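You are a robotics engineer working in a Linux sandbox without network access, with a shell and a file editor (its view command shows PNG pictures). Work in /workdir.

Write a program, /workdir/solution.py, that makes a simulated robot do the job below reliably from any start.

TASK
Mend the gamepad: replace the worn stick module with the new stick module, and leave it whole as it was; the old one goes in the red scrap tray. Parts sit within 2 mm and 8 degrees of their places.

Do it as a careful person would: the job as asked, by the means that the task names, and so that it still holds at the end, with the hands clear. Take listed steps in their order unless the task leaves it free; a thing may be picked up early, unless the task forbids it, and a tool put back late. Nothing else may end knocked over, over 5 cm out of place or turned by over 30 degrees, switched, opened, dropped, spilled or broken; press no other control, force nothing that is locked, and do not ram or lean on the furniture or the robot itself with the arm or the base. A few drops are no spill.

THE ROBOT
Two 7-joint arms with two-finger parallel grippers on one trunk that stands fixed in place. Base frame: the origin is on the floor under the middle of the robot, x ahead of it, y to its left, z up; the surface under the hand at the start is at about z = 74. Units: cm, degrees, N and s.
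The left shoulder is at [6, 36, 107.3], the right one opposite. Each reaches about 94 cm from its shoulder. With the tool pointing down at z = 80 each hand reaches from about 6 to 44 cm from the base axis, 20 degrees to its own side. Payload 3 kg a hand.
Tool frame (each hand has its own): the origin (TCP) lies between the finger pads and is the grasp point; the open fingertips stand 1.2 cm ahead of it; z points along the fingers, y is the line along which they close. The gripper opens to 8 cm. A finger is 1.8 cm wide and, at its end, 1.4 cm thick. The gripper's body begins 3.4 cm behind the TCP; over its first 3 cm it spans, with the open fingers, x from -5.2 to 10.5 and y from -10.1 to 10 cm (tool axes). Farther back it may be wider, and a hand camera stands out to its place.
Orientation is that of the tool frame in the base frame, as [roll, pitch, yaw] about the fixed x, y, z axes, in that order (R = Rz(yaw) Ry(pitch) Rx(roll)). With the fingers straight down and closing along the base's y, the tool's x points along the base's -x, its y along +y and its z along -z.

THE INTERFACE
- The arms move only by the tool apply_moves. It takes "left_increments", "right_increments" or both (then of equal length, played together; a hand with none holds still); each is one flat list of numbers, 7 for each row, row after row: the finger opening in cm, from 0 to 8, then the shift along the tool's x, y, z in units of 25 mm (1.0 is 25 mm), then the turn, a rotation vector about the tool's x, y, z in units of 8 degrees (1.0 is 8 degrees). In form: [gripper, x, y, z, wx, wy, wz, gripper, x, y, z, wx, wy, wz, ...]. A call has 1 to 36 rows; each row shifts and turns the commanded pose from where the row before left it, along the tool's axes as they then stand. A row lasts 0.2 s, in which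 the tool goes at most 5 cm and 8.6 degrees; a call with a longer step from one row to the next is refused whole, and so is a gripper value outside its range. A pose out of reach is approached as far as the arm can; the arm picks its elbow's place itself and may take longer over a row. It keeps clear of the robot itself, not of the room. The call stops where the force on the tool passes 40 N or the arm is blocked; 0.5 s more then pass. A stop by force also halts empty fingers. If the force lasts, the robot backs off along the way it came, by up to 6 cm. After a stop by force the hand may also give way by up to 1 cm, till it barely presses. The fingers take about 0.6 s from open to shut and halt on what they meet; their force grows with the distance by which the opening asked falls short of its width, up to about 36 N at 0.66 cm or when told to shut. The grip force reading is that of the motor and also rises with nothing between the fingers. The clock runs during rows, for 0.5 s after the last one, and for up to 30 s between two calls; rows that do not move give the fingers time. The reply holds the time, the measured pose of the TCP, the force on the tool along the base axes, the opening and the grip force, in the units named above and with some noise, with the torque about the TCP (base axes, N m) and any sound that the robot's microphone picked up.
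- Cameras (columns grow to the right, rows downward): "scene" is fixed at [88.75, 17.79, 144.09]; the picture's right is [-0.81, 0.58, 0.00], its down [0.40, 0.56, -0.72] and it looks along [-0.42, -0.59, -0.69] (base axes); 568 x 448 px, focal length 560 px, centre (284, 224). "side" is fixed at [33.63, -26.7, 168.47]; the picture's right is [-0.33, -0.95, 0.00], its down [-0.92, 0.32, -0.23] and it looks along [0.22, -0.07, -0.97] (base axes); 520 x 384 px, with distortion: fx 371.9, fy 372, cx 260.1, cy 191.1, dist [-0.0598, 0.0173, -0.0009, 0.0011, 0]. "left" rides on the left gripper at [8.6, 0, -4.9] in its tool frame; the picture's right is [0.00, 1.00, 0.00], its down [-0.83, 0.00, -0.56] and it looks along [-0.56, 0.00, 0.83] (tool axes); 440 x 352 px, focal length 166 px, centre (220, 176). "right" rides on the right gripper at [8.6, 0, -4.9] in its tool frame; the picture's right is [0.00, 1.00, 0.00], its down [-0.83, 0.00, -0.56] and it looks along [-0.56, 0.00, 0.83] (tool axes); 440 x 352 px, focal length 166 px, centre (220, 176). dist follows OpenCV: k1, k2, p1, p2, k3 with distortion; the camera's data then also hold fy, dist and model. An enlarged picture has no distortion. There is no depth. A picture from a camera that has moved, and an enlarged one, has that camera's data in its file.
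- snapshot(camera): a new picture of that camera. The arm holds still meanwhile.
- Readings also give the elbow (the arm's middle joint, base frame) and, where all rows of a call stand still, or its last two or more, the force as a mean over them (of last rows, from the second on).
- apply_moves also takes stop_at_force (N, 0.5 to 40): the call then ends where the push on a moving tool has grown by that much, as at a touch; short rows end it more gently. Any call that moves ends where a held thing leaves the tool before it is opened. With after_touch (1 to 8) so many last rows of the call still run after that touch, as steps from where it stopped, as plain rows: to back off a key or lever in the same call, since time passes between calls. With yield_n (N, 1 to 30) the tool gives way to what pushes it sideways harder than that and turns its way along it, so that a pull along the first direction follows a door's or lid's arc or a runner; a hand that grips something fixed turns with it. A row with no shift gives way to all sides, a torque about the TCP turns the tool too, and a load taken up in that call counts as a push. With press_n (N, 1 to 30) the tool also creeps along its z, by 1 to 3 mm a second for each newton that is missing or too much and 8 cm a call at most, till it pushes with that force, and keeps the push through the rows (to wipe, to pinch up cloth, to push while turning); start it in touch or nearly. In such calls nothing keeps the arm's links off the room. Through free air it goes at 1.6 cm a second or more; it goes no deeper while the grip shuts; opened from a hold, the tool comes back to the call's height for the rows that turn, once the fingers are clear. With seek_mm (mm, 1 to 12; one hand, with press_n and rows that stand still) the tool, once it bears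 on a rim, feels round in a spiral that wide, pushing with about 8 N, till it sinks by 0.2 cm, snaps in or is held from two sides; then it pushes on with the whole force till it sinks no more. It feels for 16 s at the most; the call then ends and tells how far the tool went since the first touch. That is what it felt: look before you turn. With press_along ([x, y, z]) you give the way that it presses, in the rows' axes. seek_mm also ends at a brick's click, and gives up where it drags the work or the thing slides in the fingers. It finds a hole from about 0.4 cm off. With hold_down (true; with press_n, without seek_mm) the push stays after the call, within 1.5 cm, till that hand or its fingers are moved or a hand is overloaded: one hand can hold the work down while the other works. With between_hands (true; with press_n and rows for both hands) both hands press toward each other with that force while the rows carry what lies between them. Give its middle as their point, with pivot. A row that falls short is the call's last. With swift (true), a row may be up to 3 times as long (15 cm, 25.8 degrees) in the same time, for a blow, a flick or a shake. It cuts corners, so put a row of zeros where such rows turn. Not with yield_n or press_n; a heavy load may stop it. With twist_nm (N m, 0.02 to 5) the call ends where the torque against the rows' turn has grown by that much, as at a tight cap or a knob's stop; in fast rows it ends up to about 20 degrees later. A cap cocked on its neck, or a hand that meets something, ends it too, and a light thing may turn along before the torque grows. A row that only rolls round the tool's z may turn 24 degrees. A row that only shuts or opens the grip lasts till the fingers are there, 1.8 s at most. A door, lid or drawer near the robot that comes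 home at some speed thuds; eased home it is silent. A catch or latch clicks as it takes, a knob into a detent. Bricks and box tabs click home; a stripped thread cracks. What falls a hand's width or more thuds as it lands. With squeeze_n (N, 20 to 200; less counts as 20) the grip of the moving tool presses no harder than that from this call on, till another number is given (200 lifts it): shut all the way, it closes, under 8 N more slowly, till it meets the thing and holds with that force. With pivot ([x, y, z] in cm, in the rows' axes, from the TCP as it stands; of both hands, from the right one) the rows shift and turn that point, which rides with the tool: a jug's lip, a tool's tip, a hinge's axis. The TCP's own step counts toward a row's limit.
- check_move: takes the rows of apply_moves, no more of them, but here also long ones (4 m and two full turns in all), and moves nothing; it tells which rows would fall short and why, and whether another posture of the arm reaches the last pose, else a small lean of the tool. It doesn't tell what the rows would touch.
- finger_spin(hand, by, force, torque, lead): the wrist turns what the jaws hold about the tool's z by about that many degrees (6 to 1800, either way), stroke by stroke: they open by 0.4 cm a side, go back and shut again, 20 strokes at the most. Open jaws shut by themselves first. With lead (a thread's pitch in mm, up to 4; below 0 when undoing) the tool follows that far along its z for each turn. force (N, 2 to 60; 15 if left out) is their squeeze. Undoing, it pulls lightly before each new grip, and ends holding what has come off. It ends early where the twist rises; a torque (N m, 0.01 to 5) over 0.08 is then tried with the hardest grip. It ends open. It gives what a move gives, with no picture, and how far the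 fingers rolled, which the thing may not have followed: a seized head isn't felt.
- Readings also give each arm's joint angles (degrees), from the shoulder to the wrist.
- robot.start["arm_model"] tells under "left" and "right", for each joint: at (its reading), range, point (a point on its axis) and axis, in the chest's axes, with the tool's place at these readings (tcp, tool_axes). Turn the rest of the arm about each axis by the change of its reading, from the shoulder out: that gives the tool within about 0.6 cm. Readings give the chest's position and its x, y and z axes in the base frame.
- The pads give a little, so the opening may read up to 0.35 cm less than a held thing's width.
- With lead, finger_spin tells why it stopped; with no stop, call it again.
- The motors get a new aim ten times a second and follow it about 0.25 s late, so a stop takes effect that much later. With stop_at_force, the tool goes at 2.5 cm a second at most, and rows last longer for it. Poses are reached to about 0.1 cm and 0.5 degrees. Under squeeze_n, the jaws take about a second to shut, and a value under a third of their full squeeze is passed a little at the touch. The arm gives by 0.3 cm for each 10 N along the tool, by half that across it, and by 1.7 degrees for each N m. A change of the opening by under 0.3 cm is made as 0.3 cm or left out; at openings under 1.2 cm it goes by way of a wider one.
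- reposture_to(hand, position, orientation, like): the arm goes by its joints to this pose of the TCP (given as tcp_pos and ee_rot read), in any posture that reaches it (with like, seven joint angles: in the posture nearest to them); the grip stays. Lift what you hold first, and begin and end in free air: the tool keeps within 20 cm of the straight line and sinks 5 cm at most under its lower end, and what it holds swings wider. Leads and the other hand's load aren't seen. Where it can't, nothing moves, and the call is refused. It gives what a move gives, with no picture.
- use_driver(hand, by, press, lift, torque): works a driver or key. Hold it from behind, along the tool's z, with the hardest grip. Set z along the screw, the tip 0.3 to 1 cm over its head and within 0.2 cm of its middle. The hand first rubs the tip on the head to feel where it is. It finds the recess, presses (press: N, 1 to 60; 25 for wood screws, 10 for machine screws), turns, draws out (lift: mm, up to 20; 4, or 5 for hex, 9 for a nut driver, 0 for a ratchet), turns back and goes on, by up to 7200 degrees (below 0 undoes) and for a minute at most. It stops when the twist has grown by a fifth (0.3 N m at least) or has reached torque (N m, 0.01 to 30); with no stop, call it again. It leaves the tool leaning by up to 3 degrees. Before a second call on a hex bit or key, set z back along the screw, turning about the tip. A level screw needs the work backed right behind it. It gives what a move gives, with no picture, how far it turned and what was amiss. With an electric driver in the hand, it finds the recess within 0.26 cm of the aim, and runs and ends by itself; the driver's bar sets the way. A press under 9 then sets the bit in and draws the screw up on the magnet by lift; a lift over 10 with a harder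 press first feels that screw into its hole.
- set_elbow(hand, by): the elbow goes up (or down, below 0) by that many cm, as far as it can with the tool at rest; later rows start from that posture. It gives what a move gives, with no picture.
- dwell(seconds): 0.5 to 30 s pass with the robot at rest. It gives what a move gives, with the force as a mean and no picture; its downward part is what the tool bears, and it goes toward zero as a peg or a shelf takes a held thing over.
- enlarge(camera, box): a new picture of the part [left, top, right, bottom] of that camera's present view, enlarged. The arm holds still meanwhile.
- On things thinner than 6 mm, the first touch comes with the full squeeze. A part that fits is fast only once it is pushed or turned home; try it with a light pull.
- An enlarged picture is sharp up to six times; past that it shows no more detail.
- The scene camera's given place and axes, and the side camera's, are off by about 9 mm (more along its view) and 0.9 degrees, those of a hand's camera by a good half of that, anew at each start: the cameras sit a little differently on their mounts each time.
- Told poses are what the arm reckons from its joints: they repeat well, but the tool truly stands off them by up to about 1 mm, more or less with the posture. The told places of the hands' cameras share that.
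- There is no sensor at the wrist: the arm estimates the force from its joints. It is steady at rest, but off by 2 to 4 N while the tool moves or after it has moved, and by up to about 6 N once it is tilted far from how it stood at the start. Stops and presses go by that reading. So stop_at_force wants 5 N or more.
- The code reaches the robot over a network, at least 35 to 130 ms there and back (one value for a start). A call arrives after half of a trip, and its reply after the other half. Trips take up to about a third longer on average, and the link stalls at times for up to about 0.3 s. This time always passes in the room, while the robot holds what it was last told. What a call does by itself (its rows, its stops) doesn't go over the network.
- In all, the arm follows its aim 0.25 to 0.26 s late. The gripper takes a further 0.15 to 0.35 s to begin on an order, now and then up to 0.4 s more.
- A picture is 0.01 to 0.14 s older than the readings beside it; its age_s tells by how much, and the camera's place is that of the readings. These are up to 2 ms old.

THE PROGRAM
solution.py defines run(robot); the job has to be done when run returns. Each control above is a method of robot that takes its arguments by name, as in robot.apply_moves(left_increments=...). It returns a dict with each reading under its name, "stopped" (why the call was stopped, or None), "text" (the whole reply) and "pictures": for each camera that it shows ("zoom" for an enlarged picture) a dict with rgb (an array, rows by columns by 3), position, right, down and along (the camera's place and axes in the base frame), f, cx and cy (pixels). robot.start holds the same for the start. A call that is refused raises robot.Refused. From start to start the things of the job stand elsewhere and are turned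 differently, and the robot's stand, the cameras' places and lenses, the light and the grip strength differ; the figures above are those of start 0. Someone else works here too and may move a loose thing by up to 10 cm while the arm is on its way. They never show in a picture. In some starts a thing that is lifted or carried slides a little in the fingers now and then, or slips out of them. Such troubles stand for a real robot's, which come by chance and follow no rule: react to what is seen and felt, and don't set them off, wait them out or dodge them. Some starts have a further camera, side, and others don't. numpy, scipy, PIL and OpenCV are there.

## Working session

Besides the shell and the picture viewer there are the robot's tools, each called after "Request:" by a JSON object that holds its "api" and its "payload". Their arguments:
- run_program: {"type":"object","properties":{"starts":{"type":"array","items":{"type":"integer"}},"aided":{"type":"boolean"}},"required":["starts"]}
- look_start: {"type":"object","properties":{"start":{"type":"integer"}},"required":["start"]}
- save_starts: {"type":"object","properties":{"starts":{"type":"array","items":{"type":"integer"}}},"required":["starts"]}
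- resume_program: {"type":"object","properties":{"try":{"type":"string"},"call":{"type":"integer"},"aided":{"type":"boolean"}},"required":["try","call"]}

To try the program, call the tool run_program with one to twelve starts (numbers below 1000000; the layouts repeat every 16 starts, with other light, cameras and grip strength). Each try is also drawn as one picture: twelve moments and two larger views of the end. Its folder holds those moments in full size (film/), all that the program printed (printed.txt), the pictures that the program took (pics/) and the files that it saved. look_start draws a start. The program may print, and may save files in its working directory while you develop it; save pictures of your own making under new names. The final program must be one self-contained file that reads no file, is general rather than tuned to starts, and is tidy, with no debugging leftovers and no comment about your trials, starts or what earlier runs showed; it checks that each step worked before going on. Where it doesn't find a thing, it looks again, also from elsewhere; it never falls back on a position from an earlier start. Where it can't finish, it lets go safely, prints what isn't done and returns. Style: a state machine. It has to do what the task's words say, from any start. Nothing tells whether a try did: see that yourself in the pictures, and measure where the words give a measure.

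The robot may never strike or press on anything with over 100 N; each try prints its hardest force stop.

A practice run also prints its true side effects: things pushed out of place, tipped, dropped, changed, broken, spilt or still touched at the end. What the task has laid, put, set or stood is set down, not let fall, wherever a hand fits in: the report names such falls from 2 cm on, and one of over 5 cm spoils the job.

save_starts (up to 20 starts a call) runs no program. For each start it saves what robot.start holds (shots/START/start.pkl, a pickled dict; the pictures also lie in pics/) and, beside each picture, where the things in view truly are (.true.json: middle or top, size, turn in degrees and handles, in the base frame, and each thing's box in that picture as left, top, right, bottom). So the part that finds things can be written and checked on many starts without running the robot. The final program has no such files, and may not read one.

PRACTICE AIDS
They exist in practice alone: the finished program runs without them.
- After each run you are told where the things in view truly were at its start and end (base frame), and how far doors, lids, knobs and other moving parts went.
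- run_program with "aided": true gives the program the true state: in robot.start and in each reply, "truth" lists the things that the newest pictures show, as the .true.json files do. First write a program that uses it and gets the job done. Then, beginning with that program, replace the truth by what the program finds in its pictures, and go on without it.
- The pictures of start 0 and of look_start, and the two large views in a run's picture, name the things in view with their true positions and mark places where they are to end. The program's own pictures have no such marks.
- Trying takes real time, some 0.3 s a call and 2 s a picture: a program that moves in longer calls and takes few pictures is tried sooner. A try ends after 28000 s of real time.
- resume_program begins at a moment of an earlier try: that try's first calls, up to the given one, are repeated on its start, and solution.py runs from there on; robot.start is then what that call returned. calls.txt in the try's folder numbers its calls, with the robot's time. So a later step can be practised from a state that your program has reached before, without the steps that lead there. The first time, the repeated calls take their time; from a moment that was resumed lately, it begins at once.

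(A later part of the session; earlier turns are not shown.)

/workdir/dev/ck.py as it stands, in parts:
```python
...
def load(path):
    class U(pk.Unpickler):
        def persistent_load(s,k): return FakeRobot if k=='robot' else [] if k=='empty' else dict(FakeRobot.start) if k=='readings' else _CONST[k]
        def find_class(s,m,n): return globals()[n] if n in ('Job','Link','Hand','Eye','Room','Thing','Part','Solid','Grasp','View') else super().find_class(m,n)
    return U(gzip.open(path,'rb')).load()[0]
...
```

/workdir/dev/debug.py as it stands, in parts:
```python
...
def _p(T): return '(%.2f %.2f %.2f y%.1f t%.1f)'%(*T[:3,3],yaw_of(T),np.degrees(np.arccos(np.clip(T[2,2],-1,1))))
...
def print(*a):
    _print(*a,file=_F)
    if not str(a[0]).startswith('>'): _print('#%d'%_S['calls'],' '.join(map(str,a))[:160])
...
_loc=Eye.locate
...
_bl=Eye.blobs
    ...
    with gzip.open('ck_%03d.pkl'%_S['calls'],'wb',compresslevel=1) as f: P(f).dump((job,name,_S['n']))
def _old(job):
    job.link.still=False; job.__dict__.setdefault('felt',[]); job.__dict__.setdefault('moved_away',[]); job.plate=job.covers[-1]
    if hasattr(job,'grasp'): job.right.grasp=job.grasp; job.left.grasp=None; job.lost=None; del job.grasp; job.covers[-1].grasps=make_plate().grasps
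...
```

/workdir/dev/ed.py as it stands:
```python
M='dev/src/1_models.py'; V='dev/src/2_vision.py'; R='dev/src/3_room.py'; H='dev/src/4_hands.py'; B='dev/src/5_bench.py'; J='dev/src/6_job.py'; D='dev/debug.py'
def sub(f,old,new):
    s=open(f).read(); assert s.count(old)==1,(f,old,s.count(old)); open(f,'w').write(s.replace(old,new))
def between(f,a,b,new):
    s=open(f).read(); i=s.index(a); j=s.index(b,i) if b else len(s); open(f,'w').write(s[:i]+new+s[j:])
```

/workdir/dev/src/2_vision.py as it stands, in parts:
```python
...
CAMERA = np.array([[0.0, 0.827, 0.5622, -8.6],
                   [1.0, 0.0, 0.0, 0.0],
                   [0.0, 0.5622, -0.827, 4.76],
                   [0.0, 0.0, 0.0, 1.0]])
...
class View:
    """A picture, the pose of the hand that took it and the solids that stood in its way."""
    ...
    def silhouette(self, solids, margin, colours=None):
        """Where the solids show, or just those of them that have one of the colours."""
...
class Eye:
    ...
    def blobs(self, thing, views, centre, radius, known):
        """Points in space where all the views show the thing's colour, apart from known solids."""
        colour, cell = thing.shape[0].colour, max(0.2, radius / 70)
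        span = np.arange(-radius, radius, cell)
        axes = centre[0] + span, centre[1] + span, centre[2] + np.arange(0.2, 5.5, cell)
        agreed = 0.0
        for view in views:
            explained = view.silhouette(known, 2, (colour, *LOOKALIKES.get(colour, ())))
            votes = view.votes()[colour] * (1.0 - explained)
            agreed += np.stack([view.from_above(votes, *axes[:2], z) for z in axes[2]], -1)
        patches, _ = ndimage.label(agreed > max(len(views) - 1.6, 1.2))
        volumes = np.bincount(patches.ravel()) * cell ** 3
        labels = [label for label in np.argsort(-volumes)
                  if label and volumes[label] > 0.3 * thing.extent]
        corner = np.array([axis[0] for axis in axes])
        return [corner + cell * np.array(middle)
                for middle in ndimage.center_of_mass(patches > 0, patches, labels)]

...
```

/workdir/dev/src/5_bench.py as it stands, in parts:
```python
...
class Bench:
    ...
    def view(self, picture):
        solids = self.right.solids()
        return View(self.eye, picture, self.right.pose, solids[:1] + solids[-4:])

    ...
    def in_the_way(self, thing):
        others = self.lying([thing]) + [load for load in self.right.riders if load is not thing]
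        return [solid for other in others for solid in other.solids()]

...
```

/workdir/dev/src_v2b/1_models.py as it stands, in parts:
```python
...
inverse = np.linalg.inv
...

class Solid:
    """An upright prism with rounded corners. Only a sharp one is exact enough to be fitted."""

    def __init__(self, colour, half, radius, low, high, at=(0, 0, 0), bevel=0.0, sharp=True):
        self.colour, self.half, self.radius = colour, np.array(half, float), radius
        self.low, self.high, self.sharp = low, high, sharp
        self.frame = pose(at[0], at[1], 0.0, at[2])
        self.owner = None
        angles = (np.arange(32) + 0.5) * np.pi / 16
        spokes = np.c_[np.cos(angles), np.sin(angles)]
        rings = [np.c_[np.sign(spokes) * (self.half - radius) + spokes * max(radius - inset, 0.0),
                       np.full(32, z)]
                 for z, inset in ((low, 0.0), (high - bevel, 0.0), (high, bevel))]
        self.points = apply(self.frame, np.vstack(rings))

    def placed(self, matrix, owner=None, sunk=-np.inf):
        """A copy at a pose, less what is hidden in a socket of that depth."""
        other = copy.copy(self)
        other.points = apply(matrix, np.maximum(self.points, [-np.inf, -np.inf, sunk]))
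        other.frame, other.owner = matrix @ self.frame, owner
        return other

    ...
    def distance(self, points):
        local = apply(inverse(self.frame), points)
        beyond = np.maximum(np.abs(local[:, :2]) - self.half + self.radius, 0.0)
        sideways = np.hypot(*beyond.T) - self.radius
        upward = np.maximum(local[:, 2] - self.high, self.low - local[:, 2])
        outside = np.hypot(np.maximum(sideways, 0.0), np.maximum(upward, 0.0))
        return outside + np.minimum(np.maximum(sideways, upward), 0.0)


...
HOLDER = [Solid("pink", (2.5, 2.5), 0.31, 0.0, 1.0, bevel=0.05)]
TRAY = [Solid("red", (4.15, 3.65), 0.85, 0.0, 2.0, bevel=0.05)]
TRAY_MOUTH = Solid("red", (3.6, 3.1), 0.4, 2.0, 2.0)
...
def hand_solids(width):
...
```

Request:
{"api": "run_program", "payload": {"starts": [108,110,105,106,116,117,118,119,120,121,122,123], "aided": true}}

```text
start 108: the program ran to its end; ended at 1551 s after 1189 calls; force stops 0; side effects: none; picture: runs/108_start108/film.png
truly, at the start (base frame, cm): gamepad shell middle [59.3, -24.1, 75.9], turned -97.0 degrees; stick module middle [48.1, -5.4, 76.0], turned -119.0 degrees; faceplate middle [61.3, -24.3, 76.8], turned -97.0 degrees; thumb cap middle [60.6, -22.3, 78.1], turned -97.0 degrees; thumb cap middle [60.2, -26.1, 78.1], turned -97.0 degrees; direction disc middle [62.4, -19.6, 77.7], turned -97.0 degrees; red scrap tray top [42.9, -28.2, 74.4], turned -121.0 degrees; red scrap tray middle [42.9, -28.2, 75.0], turned 59.0 degrees; wiring chart middle [79.4, 21.5, 92.8], turned -90.0 degrees; blue plug middle [47.4, 2.6, 74.6], turned -90.0 degrees; pink parts holder middle [48.1, -5.4, 74.5], turned -119.0 degrees; blue plug middle [47.4, 7.4, 74.6], turned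 -90.0 degrees; orange plug middle [47.4, 13.6, 74.5], turned -90.0 degrees; orange plug middle [47.4, 18.4, 74.5], turned -90.0 degrees; gamepad leaflet middle [80.2, -29.0, 87.3], turned -91.0 degrees; green plug middle [47.7, 24.6, 74.6], turned -90.0 degrees
truly, at the end (base frame, cm): gamepad shell middle [53.2, -27.4, 75.9], turned -92.0 degrees; stick module middle [45.7, -27.0, 75.8], turned -110.0 degrees; stick module middle [54.2, -29.4, 76.8], turned -92.0 degrees; faceplate middle [61.2, -41.0, 74.6], turned 178.0 degrees; thumb cap middle [54.1, -16.1, 74.9], turned -84.0 degrees; thumb cap middle [60.3, -15.6, 74.9], turned -92.0 degrees; direction disc middle [57.5, -10.8, 74.4], turned -92.0 degrees; worn stick module middle [42.8, -28.3, 75.8], turned -93.0 degrees; red scrap tray top [42.9, -28.2, 74.4], turned -121.0 degrees; red scrap tray middle [42.9, -28.2, 75.0], turned 59.0 degrees; pink parts holder middle [48.1, -5.4, 74.5], turned -119.0 degrees; green lead middle [36.2, 27.0, 74.3]; gamepad leaflet middle [80.2, -29.0, 87.3], turned -91.0 degrees; lens brush middle [37.0, 49.0, 78.4], turned -90.0 degrees; orange lead middle [36.2, 16.0, 74.3]; green plug middle [47.7, 29.4, 74.6], turned -90.0 degrees
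#148 FAULT left cap (54.44 -25.44 79.10 y-92.4 t0.9) pad (55.25 -27.45 74.06 y-92.4 t0.0)
#150 park: the left cap has slipped
#150 LOST left cap (54.47 -14.96 79.10 y-92.4 t0.3) pad (55.25 -27.45 74.06 y-92.4 t0.0)
#381 FAULT new module (45.73 -26.96 76.97 y-118.5 t0.1) pad (55.16 -27.52 74.06 y-92.2 t0.0)
#383 fit: the new module has slipped
#383 LOST new module (45.79 -27.01 77.08 y-92.2 t0.1) pad (55.16 -27.52 74.06 y-92.2 t0.0)
#453 seek: the new module has not turned up
#524 seek: the new module has not turned up
#596 seek: the new module has not turned up
#682 seek: the new module has not turned up
#755 seek: the new module has not turned up
#829 seek: the new module has not turned up
#901 seek: the new module has not turned up
#974 seek: the new module has not turned up
#1047 seek: the new module has not turned up
#1118 seek: the new module has not turned up
#1188 seek: the new module has not turned up
#1189 not done: the new module is not on the pad
#1189 not done: the right cap is not on the pad
#1189 not done: the left cap is not on the pad
#1189 not done: the direction disc is not on the pad
#1189 not done: the faceplate is not on the pad
#1189 not done: the gamepad is not back in its place
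end; elbow gap 18; cpu 47

start 110: the program ran to its end; ended at 1197 s after 835 calls; force stops 0; side effects: none; picture: runs/108_start110/film.png
truly, at the start (base frame, cm): gamepad shell middle [72.4, -28.4, 75.9], turned -89.0 degrees; stick module middle [63.0, -12.0, 76.0], turned -93.0 degrees; faceplate middle [74.4, -28.4, 76.8], turned -89.0 degrees; thumb cap middle [73.4, -26.5, 78.1], turned -89.0 degrees; thumb cap middle [73.5, -30.3, 78.1], turned -89.0 degrees; direction disc middle [74.9, -23.6, 77.7], turned -89.0 degrees; red scrap tray top [56.4, -23.2, 74.4], turned 159.0 degrees; orange lead middle [46.2, 11.0, 74.3]; blue lead middle [46.2, 0.0, 74.3]; orange plug middle [57.4, 8.6, 74.5], turned -90.0 degrees; blue plug middle [57.4, 2.4, 74.6], turned -90.0 degrees; orange plug middle [57.4, 13.4, 74.5], turned -90.0 degrees; blue plug middle [57.4, -2.4, 74.6], turned -90.0 degrees; green plug middle [57.7, 19.6, 74.6], turned -90.0 degrees; green lead middle [46.2, 22.0, 74.3]; green plug middle [57.7, 24.4, 74.6], turned -90.0 degrees
truly, at the end (base frame, cm): gamepad shell middle [72.3, -28.7, 75.9], turned -88.0 degrees; stick module middle [73.3, -26.8, 76.8], turned -88.0 degrees; faceplate middle [74.3, -28.6, 76.8], turned -88.0 degrees; thumb cap middle [73.3, -26.8, 78.1], turned -88.0 degrees; thumb cap middle [73.4, -30.6, 78.1], turned -88.0 degrees; direction disc middle [74.7, -23.8, 77.7], turned 1.0 degrees; worn stick module middle [56.4, -23.4, 75.8], turned -91.0 degrees; red scrap tray top [56.4, -23.2, 74.4], turned 159.0 degrees; gamepad leaflet middle [92.3, -31.8, 87.3], turned -88.0 degrees; red scrap tray middle [56.4, -23.2, 75.0], turned -21.0 degrees; pink parts holder middle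 [62.9, -12.0, 74.5], turned -93.0 degrees; lens brush middle [47.0, 44.0, 78.4], turned -90.0 degrees; green lead middle [46.2, 22.0, 74.3]; blue plug middle [57.4, -2.4, 74.6], turned -90.0 degrees; small spray bottle middle [54.0, 44.5, 79.3], turned -90.0 degrees; orange lead middle [46.2, 11.0, 74.3]
#405 FAULT new module (53.70 -36.81 77.08 y-91.1 t0.6) pad (54.61 -38.89 73.99 y-90.7 t0.0)
#407 fit: the new module has slipped
#407 LOST new module (53.89 -36.94 76.76 y-90.4 t0.4) pad (54.61 -38.89 73.99 y-90.7 t0.0)
#535 FAULT direction disc (55.37 -34.14 78.26 y-90.5 t0.2) pad (54.61 -38.98 73.99 y-90.6 t0.0)
#537 fit: the direction disc has slipped
#537 LOST direction disc (55.18 -34.13 78.24 y-91.0 t0.2) pad (54.61 -38.98 73.99 y-90.6 t0.0)
end; elbow gap 20; cpu 47

start 105: the program ran to its end; ended at 1185 s after 841 calls; force stops 0; side effects: none; picture: runs/108_start105/film.png
truly, at the start (base frame, cm): gamepad shell middle [53.7, -44.4, 75.9], turned -80.0 degrees; stick module middle [63.0, -28.7, 76.0], turned -98.0 degrees; faceplate middle [55.6, -44.0, 76.8], turned -80.0 degrees; thumb cap middle [54.4, -42.3, 78.1], turned -80.0 degrees; thumb cap middle [55.1, -46.0, 78.1], turned -80.0 degrees; direction disc middle [55.4, -39.2, 77.7], turned -80.0 degrees; red scrap tray top [48.2, -21.3, 74.4], turned -87.0 degrees; blue plug middle [47.5, -7.4, 74.6], turned -90.0 degrees; blue plug middle [47.4, -2.6, 74.6], turned -90.0 degrees; orange plug middle [47.4, 3.6, 74.5], turned -90.0 degrees; blue lead middle [36.2, -5.0, 74.3]; orange plug middle [47.4, 8.4, 74.5], turned -90.0 degrees; red scrap tray middle [48.2, -21.3, 75.0], turned 93.0 degrees; orange lead middle [36.2, 6.0, 74.3]; green plug middle [47.7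, 14.6, 74.6], turned -90.0 degrees; green plug middle [47.7, 19.4, 74.6], turned -90.0 degrees
truly, at the end (base frame, cm): gamepad shell middle [53.9, -43.9, 75.9], turned -80.0 degrees; stick module middle [54.6, -41.9, 76.8], turned -80.0 degrees; faceplate middle [55.8, -43.6, 76.8], turned -80.0 degrees; thumb cap middle [54.6, -41.9, 78.1], turned -80.0 degrees; thumb cap middle [55.3, -45.6, 78.1], turned -18.0 degrees; direction disc middle [55.6, -38.7, 77.7], turned -157.0 degrees; worn stick module middle [48.2, -21.2, 75.8], turned -123.0 degrees; red scrap tray top [48.2, -21.3, 74.4], turned -87.0 degrees; gamepad leaflet middle [79.5, -37.0, 87.3], turned -91.0 degrees; pink parts holder middle [63.0, -28.7, 74.5], turned -98.0 degrees; lens brush middle [37.0, 39.0, 78.4], turned -90.0 degrees; small spray bottle middle [44.0, 39.5, 79.3], turned -90.0 degrees; red scrap tray middle [48.2, -21.3, 75.0], turned 93.0 degrees; green lead middle [36.2, 17.0, 74.3]; green plug middle [47.7, 19.4, 74.6], turned -90.0 degrees; green plug middle [47.7, 14.6, 74.6], turned -90.0 degrees
#118 FAULT right cap (50.09 -42.97 78.96 y-92.2 t0.2) pad (51.10 -41.06 74.02 y-92.2 t0.0)
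#120 park: the right cap has slipped
#120 LOST right cap (57.14 -43.94 78.97 y-92.1 t0.2) pad (51.10 -41.06 74.02 y-92.2 t0.0)
#292 park: the direction disc has slipped
#292 LOST direction disc (59.37 -19.83 76.05 y-92.3 t0.2) pad (51.04 -41.11 74.02 y-92.3 t0.0)
#528 FAULT new module (50.16 -39.25 76.64 y-92.8 t0.2) pad (50.99 -41.20 74.02 y-92.6 t0.0)
#530 fit: the new module has slipped
#530 LOST new module (50.30 -39.29 76.62 y-92.6 t0.1) pad (50.99 -41.20 74.02 y-92.6 t0.0)
end; elbow gap 24; cpu 51

start 106: the program ran to its end; ended at 908 s after 641 calls; force stops 0; side effects: none; picture: runs/108_start106/film.png
truly, at the start (base frame, cm): gamepad shell middle [69.0, -42.3, 75.9], turned -21.0 degrees; stick module middle [78.5, -17.3, 76.0], turned -90.0 degrees; faceplate middle [69.7, -40.5, 76.8], turned -21.0 degrees; thumb cap middle [67.6, -40.6, 78.1], turned -21.0 degrees; thumb cap middle [71.2, -42.0, 78.1], turned -21.0 degrees; direction disc middle [65.4, -38.2, 77.7], turned -21.0 degrees; red scrap tray top [65.0, -14.5, 74.4], turned 90.0 degrees; blue lead middle [56.2, 0.0, 74.3]; orange lead middle [56.2, 11.0, 74.3]; red scrap tray middle [65.0, -14.5, 75.0], turned -90.0 degrees; blue plug middle [67.4, -2.4, 74.6], turned -90.0 degrees; blue plug middle [67.4, 2.4, 74.6], turned -90.0 degrees; orange plug middle [67.4, 8.6, 74.5], turned -90.0 degrees; green lead middle [56.2, 22.0, 74.3]; orange plug middle [67.4, 13.4, 74.5], turned -90.0 degrees
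truly, at the end (base frame, cm): gamepad shell middle [68.8, -42.4, 75.9], turned -21.0 degrees; stick module middle [67.4, -40.7, 76.8], turned -21.0 degrees; faceplate middle [69.5, -40.6, 76.8], turned -21.0 degrees; thumb cap middle [67.4, -40.7, 78.1], turned -21.0 degrees; thumb cap middle [70.9, -42.1, 78.1], turned -22.0 degrees; direction disc middle [65.2, -38.3, 77.7], turned 145.0 degrees; worn stick module middle [65.1, -14.3, 75.8], turned -123.0 degrees; red scrap tray top [65.0, -14.5, 74.4], turned 90.0 degrees; pink parts holder middle [78.5, -17.3, 74.5], turned -90.0 degrees; red scrap tray middle [65.0, -14.5, 75.0], turned -90.0 degrees; gamepad leaflet middle [101.8, -33.1, 87.3], turned -85.0 degrees; lens brush middle [57.0, 44.0, 78.4], turned -90.0 degrees; green lead middle [56.2, 22.0, 74.3]
#188 FAULT direction disc (57.64 -24.29 78.68 y-69.8 t0.1) pad (62.21 -32.92 74.00 y-91.9 t0.0)
#190 park: the direction disc has slipped
#190 LOST direction disc (52.41 -20.70 78.71 y-46.7 t0.2) pad (62.21 -32.92 74.00 y-91.9 t0.0)
#265 FAULT faceplate (62.01 -32.82 79.18 y-92.1 t0.3) pad (62.14 -32.88 74.00 y-91.9 t0.0)
#267 park: the faceplate has slipped
#267 LOST faceplate (72.55 -32.86 79.19 y-92.0 t0.0) pad (62.14 -32.88 74.00 y-91.9 t0.0)
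end; elbow gap 19; cpu 40

start 116: the program ran to its end; ended at 1193 s after 849 calls; force stops 0; side effects: none; picture: runs/108_start116/film.png
truly, at the start (base frame, cm): gamepad shell middle [49.1, -36.5, 75.9], turned -90.0 degrees; stick module middle [55.1, -14.4, 76.0], turned -103.0 degrees; faceplate middle [51.1, -36.5, 76.8], turned -90.0 degrees; thumb cap middle [50.2, -34.6, 78.1], turned -90.0 degrees; thumb cap middle [50.2, -38.4, 78.1], turned -90.0 degrees; direction disc middle [51.7, -31.7, 77.7], turned -90.0 degrees; red scrap tray top [45.0, -9.5, 74.4], turned 90.0 degrees; red scrap tray middle [45.0, -9.5, 75.0], turned -90.0 degrees; pink parts holder middle [55.1, -14.4, 74.5], turned -103.0 degrees; blue plug middle [47.4, 2.6, 74.6], turned -90.0 degrees; blue plug middle [47.4, 7.4, 74.6], turned -90.0 degrees; blue lead middle [36.2, 5.0, 74.3]; orange plug middle [47.4, 13.6, 74.5], turned -90.0 degrees; orange plug middle [47.4, 18.4, 74.5], turned -90.0 degrees; orange lead middle [36.2, 16.0, 74.3]; green plug middle [47.7, 24.6, 74.6], turned -90.0 degrees
truly, at the end (base frame, cm): gamepad shell middle [49.6, -36.8, 75.9], turned -91.0 degrees; stick module middle [50.7, -34.9, 76.8], turned -90.0 degrees; faceplate middle [51.6, -36.8, 76.8], turned -91.0 degrees; thumb cap middle [50.7, -34.9, 78.1], turned -88.0 degrees; thumb cap middle [50.7, -38.7, 78.1], turned -91.0 degrees; direction disc middle [52.3, -32.0, 77.7], turned -127.0 degrees; worn stick module middle [45.1, -9.5, 75.8], turned -120.0 degrees; red scrap tray top [45.0, -9.5, 74.4], turned 90.0 degrees; green lead middle [36.2, 27.0, 74.3]; pink parts holder middle [55.1, -14.4, 74.5], turned -103.0 degrees; lens brush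 middle [37.0, 49.0, 78.4], turned -90.0 degrees; gamepad leaflet middle [82.1, -28.2, 87.3], turned -97.0 degrees; orange lead middle [36.2, 16.0, 74.3]; green plug middle [47.7, 29.4, 74.6], turned -90.0 degrees; green plug middle [47.7, 24.6, 74.6], turned -90.0 degrees; small spray bottle middle [44.0, 49.5, 79.3], turned -90.0 degrees
#321 FAULT new module (55.07 -14.36 75.81 y-102.8 t0.0) pad (51.13 -36.49 74.07 y-89.8 t0.0)
#323 fit: the new module has slipped
#323 LOST new module (55.07 -14.37 77.60 y-102.8 t0.0) pad (51.13 -36.49 74.07 y-89.8 t0.0)
#525 FAULT direction disc (44.30 -22.57 78.59 y-44.4 t0.1) pad (51.64 -36.86 74.07 y-90.9 t0.0)
#527 fit: the direction disc has slipped
#527 LOST direction disc (52.29 -32.13 78.75 y-91.2 t0.1) pad (51.64 -36.86 74.07 y-90.9 t0.0)
end; elbow gap 14; cpu 45

start 117: the program ran to its end; ended at 1087 s after 746 calls; force stops 0; side effects: none; picture: runs/108_start117/film.png
truly, at the start (base frame, cm): gamepad shell middle [68.8, -41.3, 75.9], turned -117.0 degrees; stick module middle [77.6, -25.7, 76.0], turned -71.0 degrees; faceplate middle [70.6, -42.3, 76.8], turned -117.0 degrees; thumb cap middle [70.6, -40.1, 78.1], turned -117.0 degrees; thumb cap middle [68.9, -43.5, 78.1], turned -117.0 degrees; direction disc middle [73.3, -38.2, 77.7], turned -117.0 degrees; red scrap tray top [56.0, -24.2, 74.4], turned 54.0 degrees; blue lead middle [51.2, 0.0, 74.3]; blue plug middle [62.4, -2.4, 74.6], turned -90.0 degrees; blue plug middle [62.4, 2.4, 74.6], turned -90.0 degrees; red scrap tray middle [56.0, -24.2, 75.0], turned -126.0 degrees; orange plug middle [62.4, 8.6, 74.5], turned -90.0 degrees; orange lead middle [51.2, 11.0, 74.3]; orange plug middle [62.4, 13.4, 74.5], turned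 -90.0 degrees; green plug middle [62.7, 19.6, 74.6], turned -90.0 degrees; green lead middle [51.2, 22.0, 74.3]
truly, at the end (base frame, cm): gamepad shell middle [69.0, -41.8, 75.9], turned -119.0 degrees; stick module middle [70.8, -40.6, 76.8], turned -118.0 degrees; faceplate middle [70.7, -42.7, 76.8], turned -119.0 degrees; thumb cap middle [70.8, -40.6, 78.1], turned -119.0 degrees; thumb cap middle [69.0, -44.0, 78.1], turned -51.0 degrees; direction disc middle [73.6, -38.8, 77.7], turned -144.0 degrees; worn stick module middle [56.0, -24.3, 75.8], turned -92.0 degrees; red scrap tray top [56.1, -24.2, 74.4], turned 54.0 degrees; gamepad leaflet middle [95.2, -33.9, 87.3], turned -98.0 degrees; pink parts holder middle [77.6, -25.7, 74.5], turned -71.0 degrees; red scrap tray middle [56.1, -24.2, 75.0], turned -126.0 degrees; green lead middle [51.2, 22.0, 74.3]; small spray bottle middle [59.0, 44.5, 79.3], turned -90.0 degrees; orange lead middle [51.2, 11.0, 74.3]
#108 FAULT right cap (50.14 -42.61 79.00 y-92.2 t0.0) pad (51.12 -40.71 74.05 y-92.2 t0.0)
#110 park: the right cap has slipped
#110 LOST right cap (50.13 -42.61 79.97 y-92.2 t0.0) pad (51.12 -40.71 74.05 y-92.2 t0.0)
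#596 FAULT right cap (62.15 -47.00 79.03 y-48.2 t0.0) pad (51.25 -40.56 74.05 y-93.7 t0.0)
#598 fit: the right cap has slipped
#598 LOST right cap (53.66 -43.69 79.02 y-80.8 t0.1) pad (51.25 -40.56 74.05 y-93.7 t0.0)
end; elbow gap 19; cpu 45

start 118: the program ran to its end; ended at 868 s after 575 calls; force stops 0; side effects: none; picture: runs/108_start118/film.png
truly, at the start (base frame, cm): gamepad shell middle [50.8, -35.6, 75.9], turned -84.0 degrees; stick module middle [47.8, -9.2, 76.0], turned -75.0 degrees; faceplate middle [52.8, -35.4, 76.8], turned -84.0 degrees; thumb cap middle [51.7, -33.6, 78.1], turned -84.0 degrees; thumb cap middle [52.1, -37.3, 78.1], turned -84.0 degrees; direction disc middle [52.9, -30.5, 77.7], turned -84.0 degrees; red scrap tray top [53.4, -19.7, 74.4], turned -55.0 degrees; red scrap tray middle [53.4, -19.7, 75.0], turned 125.0 degrees; pink parts holder middle [47.8, -9.2, 74.5], turned -75.0 degrees; blue plug middle [47.4, 2.6, 74.6], turned -90.0 degrees; gamepad leaflet middle [80.4, -24.6, 87.3], turned -83.0 degrees; blue plug middle [47.4, 7.4, 74.6], turned -90.0 degrees; orange plug middle [47.4, 13.6, 74.5], turned -90.0 degrees; blue lead middle [36.2, 5.0, 74.3]; orange plug middle [47.4, 18.4, 74.5], turned -90.0 degrees; wiring chart middle [79.4, 21.5, 92.8], turned -90.0 degrees
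truly, at the end (base frame, cm): gamepad shell middle [50.8, -35.3, 75.9], turned -84.0 degrees; stick module middle [51.7, -33.3, 76.8], turned -83.0 degrees; faceplate middle [52.8, -35.1, 76.8], turned -84.0 degrees; thumb cap middle [51.7, -33.3, 78.1], turned -84.0 degrees; thumb cap middle [52.1, -37.1, 78.1], turned -84.0 degrees; direction disc middle [52.9, -30.3, 77.7], turned -84.0 degrees; worn stick module middle [53.6, -19.6, 75.8], turned -84.0 degrees; red scrap tray top [53.4, -19.7, 74.4], turned -55.0 degrees; red scrap tray middle [53.4, -19.7, 75.0], turned 125.0 degrees; gamepad leaflet middle [80.4, -24.6, 87.3], turned -83.0 degrees; lens brush middle [37.0, 49.0, 78.4], turned -90.0 degrees; orange lead middle [36.2, 16.0, 74.3]; pink parts holder middle [47.8, -9.2, 74.5], turned -75.0 degrees; green plug middle [47.7, 29.4, 74.6], turned -90.0 degrees; green plug middle [47.7, 24.6, 74.6], turned -90.0 degrees; small spray bottle middle [44.0, 49.5, 79.3], turned -90.0 degrees
#116 take_off: the left cap did not come off
end; elbow gap 16; cpu 34

start 119: the program ran to its end; ended at 1301 s after 933 calls; force stops 0; side effects: none; picture: runs/108_start119/film.png
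truly, at the start (base frame, cm): gamepad shell middle [60.2, -38.6, 75.9], turned -46.0 degrees; stick module middle [66.5, -18.2, 76.0], turned -96.0 degrees; faceplate middle [61.7, -37.2, 76.8], turned -46.0 degrees; thumb cap middle [59.7, -36.5, 78.1], turned -46.0 degrees; thumb cap middle [62.3, -39.2, 78.1], turned -46.0 degrees; direction disc middle [58.8, -33.3, 77.7], turned -46.0 degrees; red scrap tray top [57.4, -15.4, 74.4], turned 92.0 degrees; blue plug middle [57.4, -2.6, 74.6], turned -90.0 degrees; blue plug middle [57.4, -7.4, 74.6], turned -90.0 degrees; orange plug middle [57.4, 3.6, 74.5], turned -90.0 degrees; blue lead middle [46.2, -5.0, 74.3]; orange plug middle [57.4, 8.4, 74.5], turned -90.0 degrees; orange lead middle [46.2, 6.0, 74.3]; red scrap tray middle [57.4, -15.4, 75.0], turned -88.0 degrees; green plug middle [57.7, 14.6, 74.6], turned -90.0 degrees; pink parts holder middle [66.5, -18.2, 74.5], turned -96.0 degrees
truly, at the end (base frame, cm): gamepad shell middle [60.1, -37.9, 75.9], turned -46.0 degrees; stick module middle [59.6, -35.8, 76.8], turned 134.0 degrees; faceplate middle [61.5, -36.5, 76.8], turned -46.0 degrees; thumb cap middle [59.6, -35.8, 78.1], turned -46.0 degrees; thumb cap middle [62.2, -38.5, 78.1], turned -45.0 degrees; direction disc middle [58.6, -32.7, 77.7], turned -46.0 degrees; worn stick module middle [57.5, -15.8, 75.8], turned -152.0 degrees; red scrap tray top [57.4, -15.4, 74.4], turned 92.0 degrees; gamepad leaflet middle [87.6, -38.3, 87.3], turned -97.0 degrees; pink parts holder middle [66.5, -18.2, 74.5], turned -96.0 degrees; red scrap tray middle [57.4, -15.4, 75.0], turned -88.0 degrees; lens brush middle [47.0, 39.0, 78.4], turned -90.0 degrees; small spray bottle middle [54.0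, 39.5, 79.3], turned -90.0 degrees; blue plug middle [57.4, -7.4, 74.6], turned -90.0 degrees; green lead middle [46.2, 17.0, 74.3]; blue plug middle [57.4, -2.6, 74.6], turned -90.0 degrees
#245 FAULT faceplate (58.65 -35.73 79.05 y-91.6 t0.3) pad (58.59 -35.69 74.04 y-91.5 t0.0)
#247 park: the faceplate has slipped
#247 LOST faceplate (43.67 -35.70 79.14 y-91.6 t0.2) pad (58.59 -35.69 74.04 y-91.5 t0.0)
#334 FAULT worn module (57.64 -15.67 78.35 y-151.7 t0.2) pad (58.59 -35.77 74.04 y-91.6 t0.0)
#336 scrap: the worn module has slipped
#336 LOST worn module (57.56 -15.75 77.56 y-151.6 t0.3) pad (58.59 -35.77 74.04 y-91.6 t0.0)
#423 fit: the new module has slipped
#423 LOST new module (57.81 -33.97 79.01 y-91.0 t0.4) pad (58.59 -35.77 74.04 y-91.6 t0.0)
#477 rescue: the new module has slipped
#477 LOST new module (55.79 -30.14 79.85 y-86.1 t0.4) pad (58.59 -35.77 74.04 y-91.5 t0.0)
#604 fit: the new module has shifted in the fingers
#604 LOST new module (57.78 -35.13 77.12 y-91.3 t4.1) pad (58.62 -35.75 74.04 y-91.6 t0.0)
#646 fit: the new module has slipped
#646 LOST new module (57.74 -33.84 76.62 y-91.9 t0.1) pad (58.61 -35.74 74.04 y-91.6 t0.0)
#873 return_pad: the gamepad has slipped
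#873 LOST gamepad (60.91 -36.19 75.53 y-56.5 t0.1) pad (60.91 -36.19 75.53 y-56.5 t0.1)
end; elbow gap 24; cpu 56

start 120: the program ran to its end; ended at 932 s after 646 calls; force stops 0; side effects: none; picture: runs/108_start120/film.png
truly, at the start (base frame, cm): gamepad shell middle [60.9, -33.0, 75.9], turned -85.0 degrees; stick module middle [66.6, -18.0, 76.0], turned -88.0 degrees; faceplate middle [62.8, -32.8, 76.8], turned -85.0 degrees; thumb cap middle [61.8, -31.0, 78.1], turned -85.0 degrees; thumb cap middle [62.1, -34.8, 78.1], turned -85.0 degrees; direction disc middle [63.1, -28.0, 77.7], turned -85.0 degrees; red scrap tray top [60.0, -9.5, 74.4], turned 90.0 degrees; blue plug middle [62.4, 2.6, 74.6], turned -90.0 degrees; blue plug middle [62.4, 7.4, 74.6], turned -90.0 degrees; orange plug middle [62.4, 13.6, 74.5], turned -90.0 degrees; red scrap tray middle [60.0, -9.5, 75.0], turned -90.0 degrees; blue lead middle [51.2, 5.0, 74.3]; orange plug middle [62.4, 18.4, 74.5], turned -90.0 degrees; orange lead middle [51.2, 16.0, 74.3]; pink parts holder middle [66.6, -18.0, 74.5], turned -88.0 degrees; green plug middle [62.7, 24.6, 74.6], turned -90.0 degrees
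truly, at the end (base frame, cm): gamepad shell middle [61.4, -32.7, 75.9], turned -86.0 degrees; stick module middle [62.4, -30.7, 76.8], turned -86.0 degrees; faceplate middle [63.4, -32.6, 76.8], turned -87.0 degrees; thumb cap middle [62.4, -30.7, 78.1], turned -87.0 degrees; thumb cap middle [62.6, -34.5, 78.1], turned -86.0 degrees; direction disc middle [63.7, -27.7, 77.7], turned -87.0 degrees; worn stick module middle [60.2, -9.4, 75.8], turned -117.0 degrees; red scrap tray top [60.0, -9.5, 74.4], turned 90.0 degrees; gamepad leaflet middle [87.2, -30.0, 87.3], turned -87.0 degrees; pink parts holder middle [66.6, -18.0, 74.5], turned -88.0 degrees; red scrap tray middle [60.0, -9.5, 75.0], turned -90.0 degrees; green lead middle [51.2, 27.0, 74.3]; lens brush middle [52.0, 49.0, 78.4], turned -90.0 degrees; orange lead middle [51.2, 16.0, 74.3]; blue plug middle [62.4, 2.6, 74.6], turned -90.0 degrees
#311 fit: the new module has shifted in the fingers
#345 FAULT new module (47.03 -20.54 75.30 y-86.6 t0.0) pad (63.09 -32.82 74.07 y-86.4 t0.0)
#347 fit: the new module has slipped
#347 LOST new module (47.03 -20.56 77.02 y-86.6 t0.0) pad (63.09 -32.82 74.07 y-86.4 t0.0)
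#405 FAULT new module (62.08 -31.05 76.65 y-86.6 t0.2) pad (63.08 -32.84 74.07 y-86.4 t0.0)
#407 fit: the new module has slipped
#407 LOST new module (62.11 -30.97 76.93 y-86.0 t0.1) pad (63.08 -32.84 74.07 y-86.4 t0.0)
end; elbow gap 17; cpu 39

start 121: the program ran to its end; ended at 1041 s after 725 calls; force stops 0; side effects: none; picture: runs/108_start121/film.png
truly, at the start (base frame, cm): gamepad shell middle [53.7, -44.4, 75.9], turned -80.0 degrees; stick module middle [63.0, -28.7, 76.0], turned -98.0 degrees; faceplate middle [55.6, -44.0, 76.8], turned -80.0 degrees; thumb cap middle [54.4, -42.3, 78.1], turned -80.0 degrees; thumb cap middle [55.1, -46.0, 78.1], turned -80.0 degrees; direction disc middle [55.4, -39.2, 77.7], turned -80.0 degrees; red scrap tray top [48.2, -21.3, 74.4], turned -87.0 degrees; wiring chart middle [79.4, 11.5, 92.8], turned -90.0 degrees; blue plug middle [47.4, -2.6, 74.6], turned -90.0 degrees; orange plug middle [47.4, 3.6, 74.5], turned -90.0 degrees; blue plug middle [47.5, -7.4, 74.6], turned -90.0 degrees; orange plug middle [47.4, 8.4, 74.5], turned -90.0 degrees; green plug middle [47.7, 14.6, 74.6], turned -90.0 degrees; green plug middle [47.7, 19.4, 74.6], turned -90.0 degrees; blue lead middle [36.2, -5.0, 74.3]; orange lead middle [36.2, 6.0, 74.3]
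truly, at the end (base frame, cm): gamepad shell middle [53.4, -44.3, 75.9], turned -79.0 degrees; stick module middle [54.1, -42.2, 76.8], turned -80.0 degrees; faceplate middle [55.4, -43.9, 76.8], turned -79.0 degrees; thumb cap middle [54.1, -42.2, 78.1], turned -79.0 degrees; thumb cap middle [54.8, -45.9, 78.1], turned -79.0 degrees; direction disc middle [55.1, -39.1, 77.7], turned -79.0 degrees; worn stick module middle [48.3, -21.1, 75.8], turned -123.0 degrees; red scrap tray top [48.2, -21.3, 74.4], turned -87.0 degrees; gamepad leaflet middle [79.5, -37.0, 87.3], turned -91.0 degrees; pink parts holder middle [63.0, -28.7, 74.5], turned -98.0 degrees; lens brush middle [37.0, 39.0, 78.4], turned -90.0 degrees; small spray bottle middle [44.0, 39.5, 79.3], turned -90.0 degrees; red scrap tray middle [48.2, -21.3, 75.0], turned 93.0 degrees; green lead middle [36.2, 17.0, 74.3]; green plug middle [47.7, 19.4, 74.6], turned -90.0 degrees; green plug middle [47.7, 14.6, 74.6], turned -90.0 degrees
#151 FAULT left cap (50.20 -38.91 78.99 y-92.4 t0.6) pad (50.98 -40.84 74.00 y-92.4 t0.0)
#153 park: the left cap has slipped
#153 LOST left cap (54.73 -28.43 79.00 y-92.6 t0.3) pad (50.98 -40.84 74.00 y-92.4 t0.0)
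#443 FAULT new module (50.07 -38.99 76.59 y-92.0 t0.1) pad (50.96 -40.91 74.00 y-92.1 t0.0)
#445 fit: the new module has slipped
#445 LOST new module (50.22 -38.87 76.69 y-92.5 t0.2) pad (50.96 -40.91 74.00 y-92.1 t0.0)
end; elbow gap 25; cpu 47

start 122: the program ran to its end; ended at 1115 s after 793 calls; force stops 0; side effects: none; picture: runs/108_start122/film.png
truly, at the start (base frame, cm): gamepad shell middle [69.0, -42.3, 75.9], turned -21.0 degrees; stick module middle [78.5, -17.3, 76.0], turned -90.0 degrees; faceplate middle [69.7, -40.5, 76.8], turned -21.0 degrees; thumb cap middle [67.6, -40.6, 78.1], turned -21.0 degrees; thumb cap middle [71.2, -42.0, 78.1], turned -21.0 degrees; direction disc middle [65.4, -38.2, 77.7], turned -21.0 degrees; red scrap tray top [65.0, -14.5, 74.4], turned 90.0 degrees; blue lead middle [56.2, 0.0, 74.3]; orange lead middle [56.2, 11.0, 74.3]; red scrap tray middle [65.0, -14.5, 75.0], turned -90.0 degrees; blue plug middle [67.4, -2.4, 74.6], turned -90.0 degrees; blue plug middle [67.4, 2.4, 74.6], turned -90.0 degrees; orange plug middle [67.4, 8.6, 74.5], turned -90.0 degrees; orange plug middle [67.4, 13.4, 74.5], turned -90.0 degrees; green lead middle [56.2, 22.0, 74.3]; green plug middle [67.7, 19.6, 74.6], turned -90.0 degrees
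truly, at the end (base frame, cm): gamepad shell middle [69.1, -42.0, 75.9], turned -21.0 degrees; stick module middle [67.7, -40.3, 76.8], turned -21.0 degrees; faceplate middle [69.8, -40.1, 76.8], turned -21.0 degrees; thumb cap middle [67.7, -40.3, 78.1], turned -9.0 degrees; thumb cap middle [71.3, -41.6, 78.1], turned -21.0 degrees; direction disc middle [65.6, -37.8, 77.7], turned -18.0 degrees; worn stick module middle [65.1, -14.4, 75.8], turned -93.0 degrees; red scrap tray top [65.0, -14.5, 74.4], turned 90.0 degrees; pink parts holder middle [78.5, -17.3, 74.5], turned -90.0 degrees; red scrap tray middle [65.0, -14.5, 75.0], turned -90.0 degrees; gamepad leaflet middle [101.8, -33.1, 87.3], turned -85.0 degrees; lens brush middle [57.0, 44.0, 78.4], turned -90.0 degrees; green lead middle [56.2, 22.0, 74.3]
#299 FAULT worn module (61.50 -31.16 76.45 y-93.0 t0.1) pad (62.27 -33.08 74.08 y-93.1 t0.0)
#301 take_off: the worn module has slipped
#301 LOST worn module (61.52 -31.16 77.04 y-93.1 t0.0) pad (62.27 -33.08 74.08 y-93.1 t0.0)
#482 take_up: the direction disc has been moved
#577 FAULT left cap (61.48 -30.74 79.09 y-92.8 t0.7) pad (62.29 -32.72 74.08 y-93.0 t0.0)
#579 fit: the left cap has slipped
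#579 LOST left cap (61.49 -30.76 78.71 y-93.2 t0.2) pad (62.29 -32.72 74.08 y-93.0 t0.0)
end; elbow gap 19; cpu 47

start 123: the program ran to its end; ended at 802 s after 576 calls; force stops 0; side effects: none; picture: runs/108_start123/film.png
truly, at the start (base frame, cm): gamepad shell middle [62.6, -32.9, 75.9], turned -39.0 degrees; stick module middle [65.4, -15.4, 76.0], turned -74.0 degrees; faceplate middle [63.9, -31.4, 76.8], turned -39.0 degrees; thumb cap middle [61.9, -30.8, 78.1], turned -39.0 degrees; thumb cap middle [64.8, -33.3, 78.1], turned -39.0 degrees; direction disc middle [60.6, -27.8, 77.7], turned -39.0 degrees; red scrap tray top [53.2, -14.4, 74.4], turned 83.0 degrees; blue plug middle [57.4, 2.6, 74.6], turned -90.0 degrees; blue plug middle [57.4, 7.4, 74.6], turned -90.0 degrees; orange plug middle [57.4, 13.6, 74.5], turned -90.0 degrees; blue lead middle [46.2, 5.0, 74.3]; orange plug middle [57.4, 18.4, 74.5], turned -90.0 degrees; orange lead middle [46.2, 16.0, 74.3]; red scrap tray middle [53.2, -14.4, 75.0], turned -97.0 degrees; pink parts holder middle [65.4, -15.4, 74.5], turned -74.0 degrees; green plug middle [57.7, 24.6, 74.6], turned -90.0 degrees
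truly, at the end (base frame, cm): gamepad shell middle [62.5, -33.3, 75.9], turned -40.0 degrees; stick module middle [61.8, -31.2, 76.8], turned -41.0 degrees; faceplate middle [63.8, -31.7, 76.8], turned -41.0 degrees; thumb cap middle [61.8, -31.2, 78.1], turned -41.0 degrees; thumb cap middle [64.7, -33.7, 78.1], turned -40.0 degrees; direction disc middle [60.6, -28.2, 77.7], turned -41.0 degrees; worn stick module middle [53.2, -14.4, 75.8], turned -93.0 degrees; red scrap tray top [53.2, -14.4, 74.4], turned 83.0 degrees; pink parts holder middle [65.4, -15.4, 74.5], turned -74.0 degrees; gamepad leaflet middle [90.0, -23.4, 87.3], turned -96.0 degrees; red scrap tray middle [53.2, -14.4, 75.0], turned -97.0 degrees; green lead middle [46.2, 27.0, 74.3]; lens brush middle [47.0, 49.0, 78.4], turned -90.0 degrees; orange lead middle [46.2, 16.0, 74.3]; small spray bottle middle [54.0, 49.5, 79.3], turned -90.0 degrees; green plug middle [57.7, 29.4, 74.6], turned -90.0 degrees
end; elbow gap 16; cpu 35
```

```bash
cd /workdir; L=$(grep -n "FAULT new" runs/108_start108/log.txt | tail -1 | cut -d: -f1); awk -v L=$L 'NR>=L' runs/108_start108/log.txt | grep -v "^   #\|REPOST\| fit " | head -24 | cut -c1-200; ls runs/108_start108 | grep -i "locate\|ck_3[89]" | head
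```

```text
FAULT new module (45.73 -26.96 76.97 y-118.5 t0.1) pad (55.16 -27.52 74.06 y-92.2 t0.0)
fit: the new module has slipped
LOST new module (45.79 -27.01 77.08 y-92.2 t0.1) pad (55.16 -27.52 74.06 y-92.2 t0.0)
> recover new module #383 t533 elb 18
> take_stock new module #386 t539 elb 18
> seek new module #386 t539 elb 18
   blobs
   blobs
   blobs
   blobs
seek: the new module has not turned up
> recover new module #453 t624 elb 18
> take_stock new module #454 t626 elb 18
> seek new module #454 t626 elb 18
   blobs
   blobs
   blobs
   blobs
seek: the new module has not turned up
> recover new module #524 t714 elb 18
> take_stock new module #525 t716 elb 18
> seek new module #525 t716 elb 18
   blobs
   blobs
ck_383.pkl
ck_386.pkl
f022_locate.jpg
```

```bash
cd /workdir; python - <<'E'
import cv2,glob,numpy as np
calls=[l.split() for l in open('runs/108_start108/calls.txt')]
z=[int(c[0]) for c in calls if c[-1]=='enlarge']
pics=sorted(glob.glob('runs/108_start108/pics/*_zoom.png'),key=lambda f:int(f.split('/')[-1].split('_')[0]))
sel=[p for n,p in zip(z,pics) if 386<n<453][:6]
ims=[cv2.imread(p) for p in sel]
cv2.imwrite('dev/view.jpg',cv2.resize(np.vstack([np.hstack(ims[:3]),np.hstack(ims[3:6])]),None,fx=0.8,fy=0.8)); print(sel)
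E
```

```text
['runs/108_start108/pics/440_zoom.png', 'runs/108_start108/pics/445_zoom.png', 'runs/108_start108/pics/450_zoom.png', 'runs/108_start108/pics/458_zoom.png', 'runs/108_start108/pics/462_zoom.png', 'runs/108_start108/pics/467_zoom.png']
```

View /workdir/dev/view.jpg

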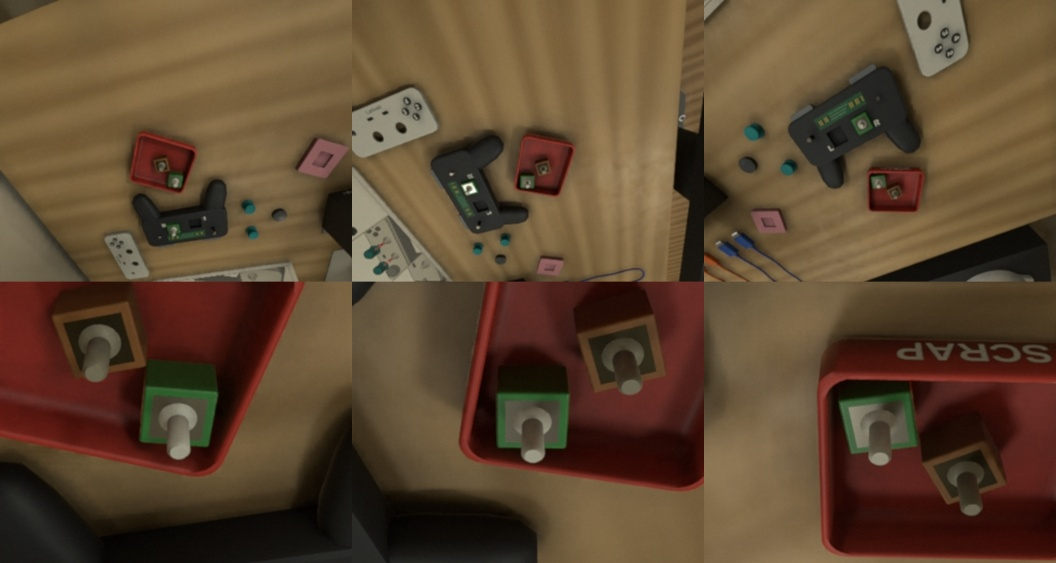

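```bash
cd /workdir; python - <<'E'
exec(open('dev/ed.py').read())
sub(V,"""            votes = view.votes()[colour] * (1.0 - explained)
""","""            votes = view.votes()[colour] * (1.0 - explained)
            votes = np.maximum(votes, 0.5 * view.silhouette(known, 0) - 1.0)
""")
sub(M,'''    """An upright prism with rounded corners. Only a sharp one is exact enough to be fitted."""

    def __init__(self, colour, half, radius, low, high, at=(0, 0, 0), bevel=0.0, sharp=True):
        self.colour, self.half, self.radius = colour, np.array(half, float), radius
        self.low, self.high, self.sharp = low, high, sharp
''','''    """An upright prism with rounded corners. Only a sharp one is exact enough to be fitted.

    Given the thickness of a wall, it is hollow and open at the top.
    """

    def __init__(self, colour, half, radius, low, high, at=(0, 0, 0), bevel=0.0, sharp=True,
                 wall=np.inf):
        self.colour, self.half, self.radius = colour, np.array(half, float), radius
        self.low, self.high, self.sharp, self.wall = low, high, sharp, wall
''')
sub(M,"""        beyond = np.maximum(np.abs(local[:, :2]) - self.half + self.radius, 0.0)
        sideways = np.hypot(*beyond.T) - self.radius
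        upward = np.maximum(local[:, 2] - self.high, self.low - local[:, 2])
        outside = np.hypot(np.maximum(sideways, 0.0), np.maximum(upward, 0.0))
        return outside + np.minimum(np.maximum(sideways, upward), 0.0)
""","""        sideways = beyond_corner(*(np.abs(local[:, :2]) - self.half + self.radius).T) - self.radius
        upward = np.maximum(local[:, 2] - self.high, self.low - local[:, 2])
        hollow = np.minimum(-sideways, local[:, 2] - self.low) - self.wall
        return np.maximum(beyond_corner(sideways, upward), hollow)
""")
sub(M,"""class Solid:
""",'''def beyond_corner(first, second):
    """The signed distance from a square corner, given those from its two faces."""
    outside = np.hypot(np.maximum(first, 0.0), np.maximum(second, 0.0))
    return outside + np.minimum(np.maximum(first, second), 0.0)


class Solid:
''')
sub(M,"""0.85, 0.0, 2.0, bevel=0.05)]""","""0.85, 0.0, 2.0, bevel=0.05, wall=0.4)]""")
sub(D,"def _old(job):","Solid.wall=np.inf\ndef _old(job):")
E
sed -n '/def blobs/,/center_of_mass/p' dev/src/2_vision.py
```

```text
    def blobs(self, thing, views, centre, radius, known):
        """Points in space where all the views show the thing's colour, apart from known solids."""
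        colour, cell = thing.shape[0].colour, max(0.2, radius / 70)
        span = np.arange(-radius, radius, cell)
        axes = centre[0] + span, centre[1] + span, centre[2] + np.arange(0.2, 5.5, cell)
        agreed = 0.0
        for view in views:
            explained = view.silhouette(known, 2, (colour, *LOOKALIKES.get(colour, ())))
            votes = view.votes()[colour] * (1.0 - explained)
            votes = np.maximum(votes, 0.5 * view.silhouette(known, 0) - 1.0)
            agreed += np.stack([view.from_above(votes, *axes[:2], z) for z in axes[2]], -1)
        patches, _ = ndimage.label(agreed > max(len(views) - 1.6, 1.2))
        volumes = np.bincount(patches.ravel()) * cell ** 3
        labels = [label for label in np.argsort(-volumes)
                  if label and volumes[label] > 0.3 * thing.extent]
        corner = np.array([axis[0] for axis in axes])
        return [corner + cell * np.array(middle)
                for middle in ndimage.center_of_mass(patches > 0, patches, labels)]
```

```bash
cd /workdir; cat > dev/exp/blob1.py <<'E'
exec(open('/workdir/dev/ck.py').read())
import json
from PIL import Image
def view_of(j,p):
    d=json.load(open(p[:-3]+'json')); d['rgb']=np.array(Image.open(p).convert('RGB'))
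    C=np.eye(4); C[:3,:3]=np.array([d['right'],d['down'],d['along']]).T; C[:3,3]=d['position']
    H=C@inverse(CAMERA); so=[s.placed(H) for s in hand_solids(8.0)]
    return View(j.eye,d,H,so[:1]+so[-4:])
j=load('runs/108_start108/ck_386.pkl'); P='runs/108_start108/pics/%d_zoom.png'
for nums,r in (((440,445,450),23),((458,462,467),4.4)):
    vs=[view_of(j,P%n) for n in nums]
    pts=_bl(j.eye,j.new,vs,[45.8,-27,j.table],r,j.in_the_way(j.new)); print(pts)
T,s=_loc(j.eye,j.new,vs,pts[:2]); print(_p(T),s)
E
python dev/exp/blob1.py
```

```text
[]
[array([ 45.37, -27.01,  75.14]), array([ 46.4 , -26.23,  75.6 ])]
(45.80 -26.92 74.45 y69.6 t0.8) 0.9299516908212561
```

```bash
cd /workdir; sed -i 's/votes = np.maximum(votes, 0.5 \* view.silhouette(known, 0) - 1.0)/votes = np.maximum(votes, view.silhouette(known, 0) - 1.0)/' dev/src/2_vision.py; cat >> dev/exp/blob1.py <<'E'
vs=[view_of(j,P%n) for n in (440,445,450)]
for t in (j.covers[0],j.covers[2],j.plate,j.worn):
    print(t.name,_p(t.pose),np.round(_bl(j.eye,t,vs,[45.8,-27,j.table],23,j.in_the_way(t) if t is not j.worn else [s for s in j.in_the_way(t) if s.owner is not t]),1).tolist())
E
python dev/exp/blob1.py
```

```text
[array([ 45.59, -27.52,  75.2 ]), array([ 46.6 , -26.4 ,  75.26])]
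[array([ 45.59, -26.85,  75.24])]
(45.80 -26.92 74.45 y69.4 t0.6) 0.9299516908212561
right cap (60.30 -15.67 74.06 y-92.4 t0.0) [[60.3, -15.7, 75.2]]
direction disc (57.47 -10.85 74.06 y-91.9 t0.0) [[57.3, -11.0, 75.0], [23.5, -26.2, 78.4], [23.2, -20.5, 76.9], [24.6, -30.5, 76.2]]
faceplate (61.11 -40.97 74.06 y178.1 t0.0) [[60.0, -40.4, 76.2], [67.7, -17.8, 78.5], [45.8, -27.0, 75.8], [67.9, -29.4, 77.4], [56.9, -25.7, 76.0], [59.0, -23.2, 75.8]]
worn module (42.83 -28.21 74.46 y-120.5 t0.0) []
```

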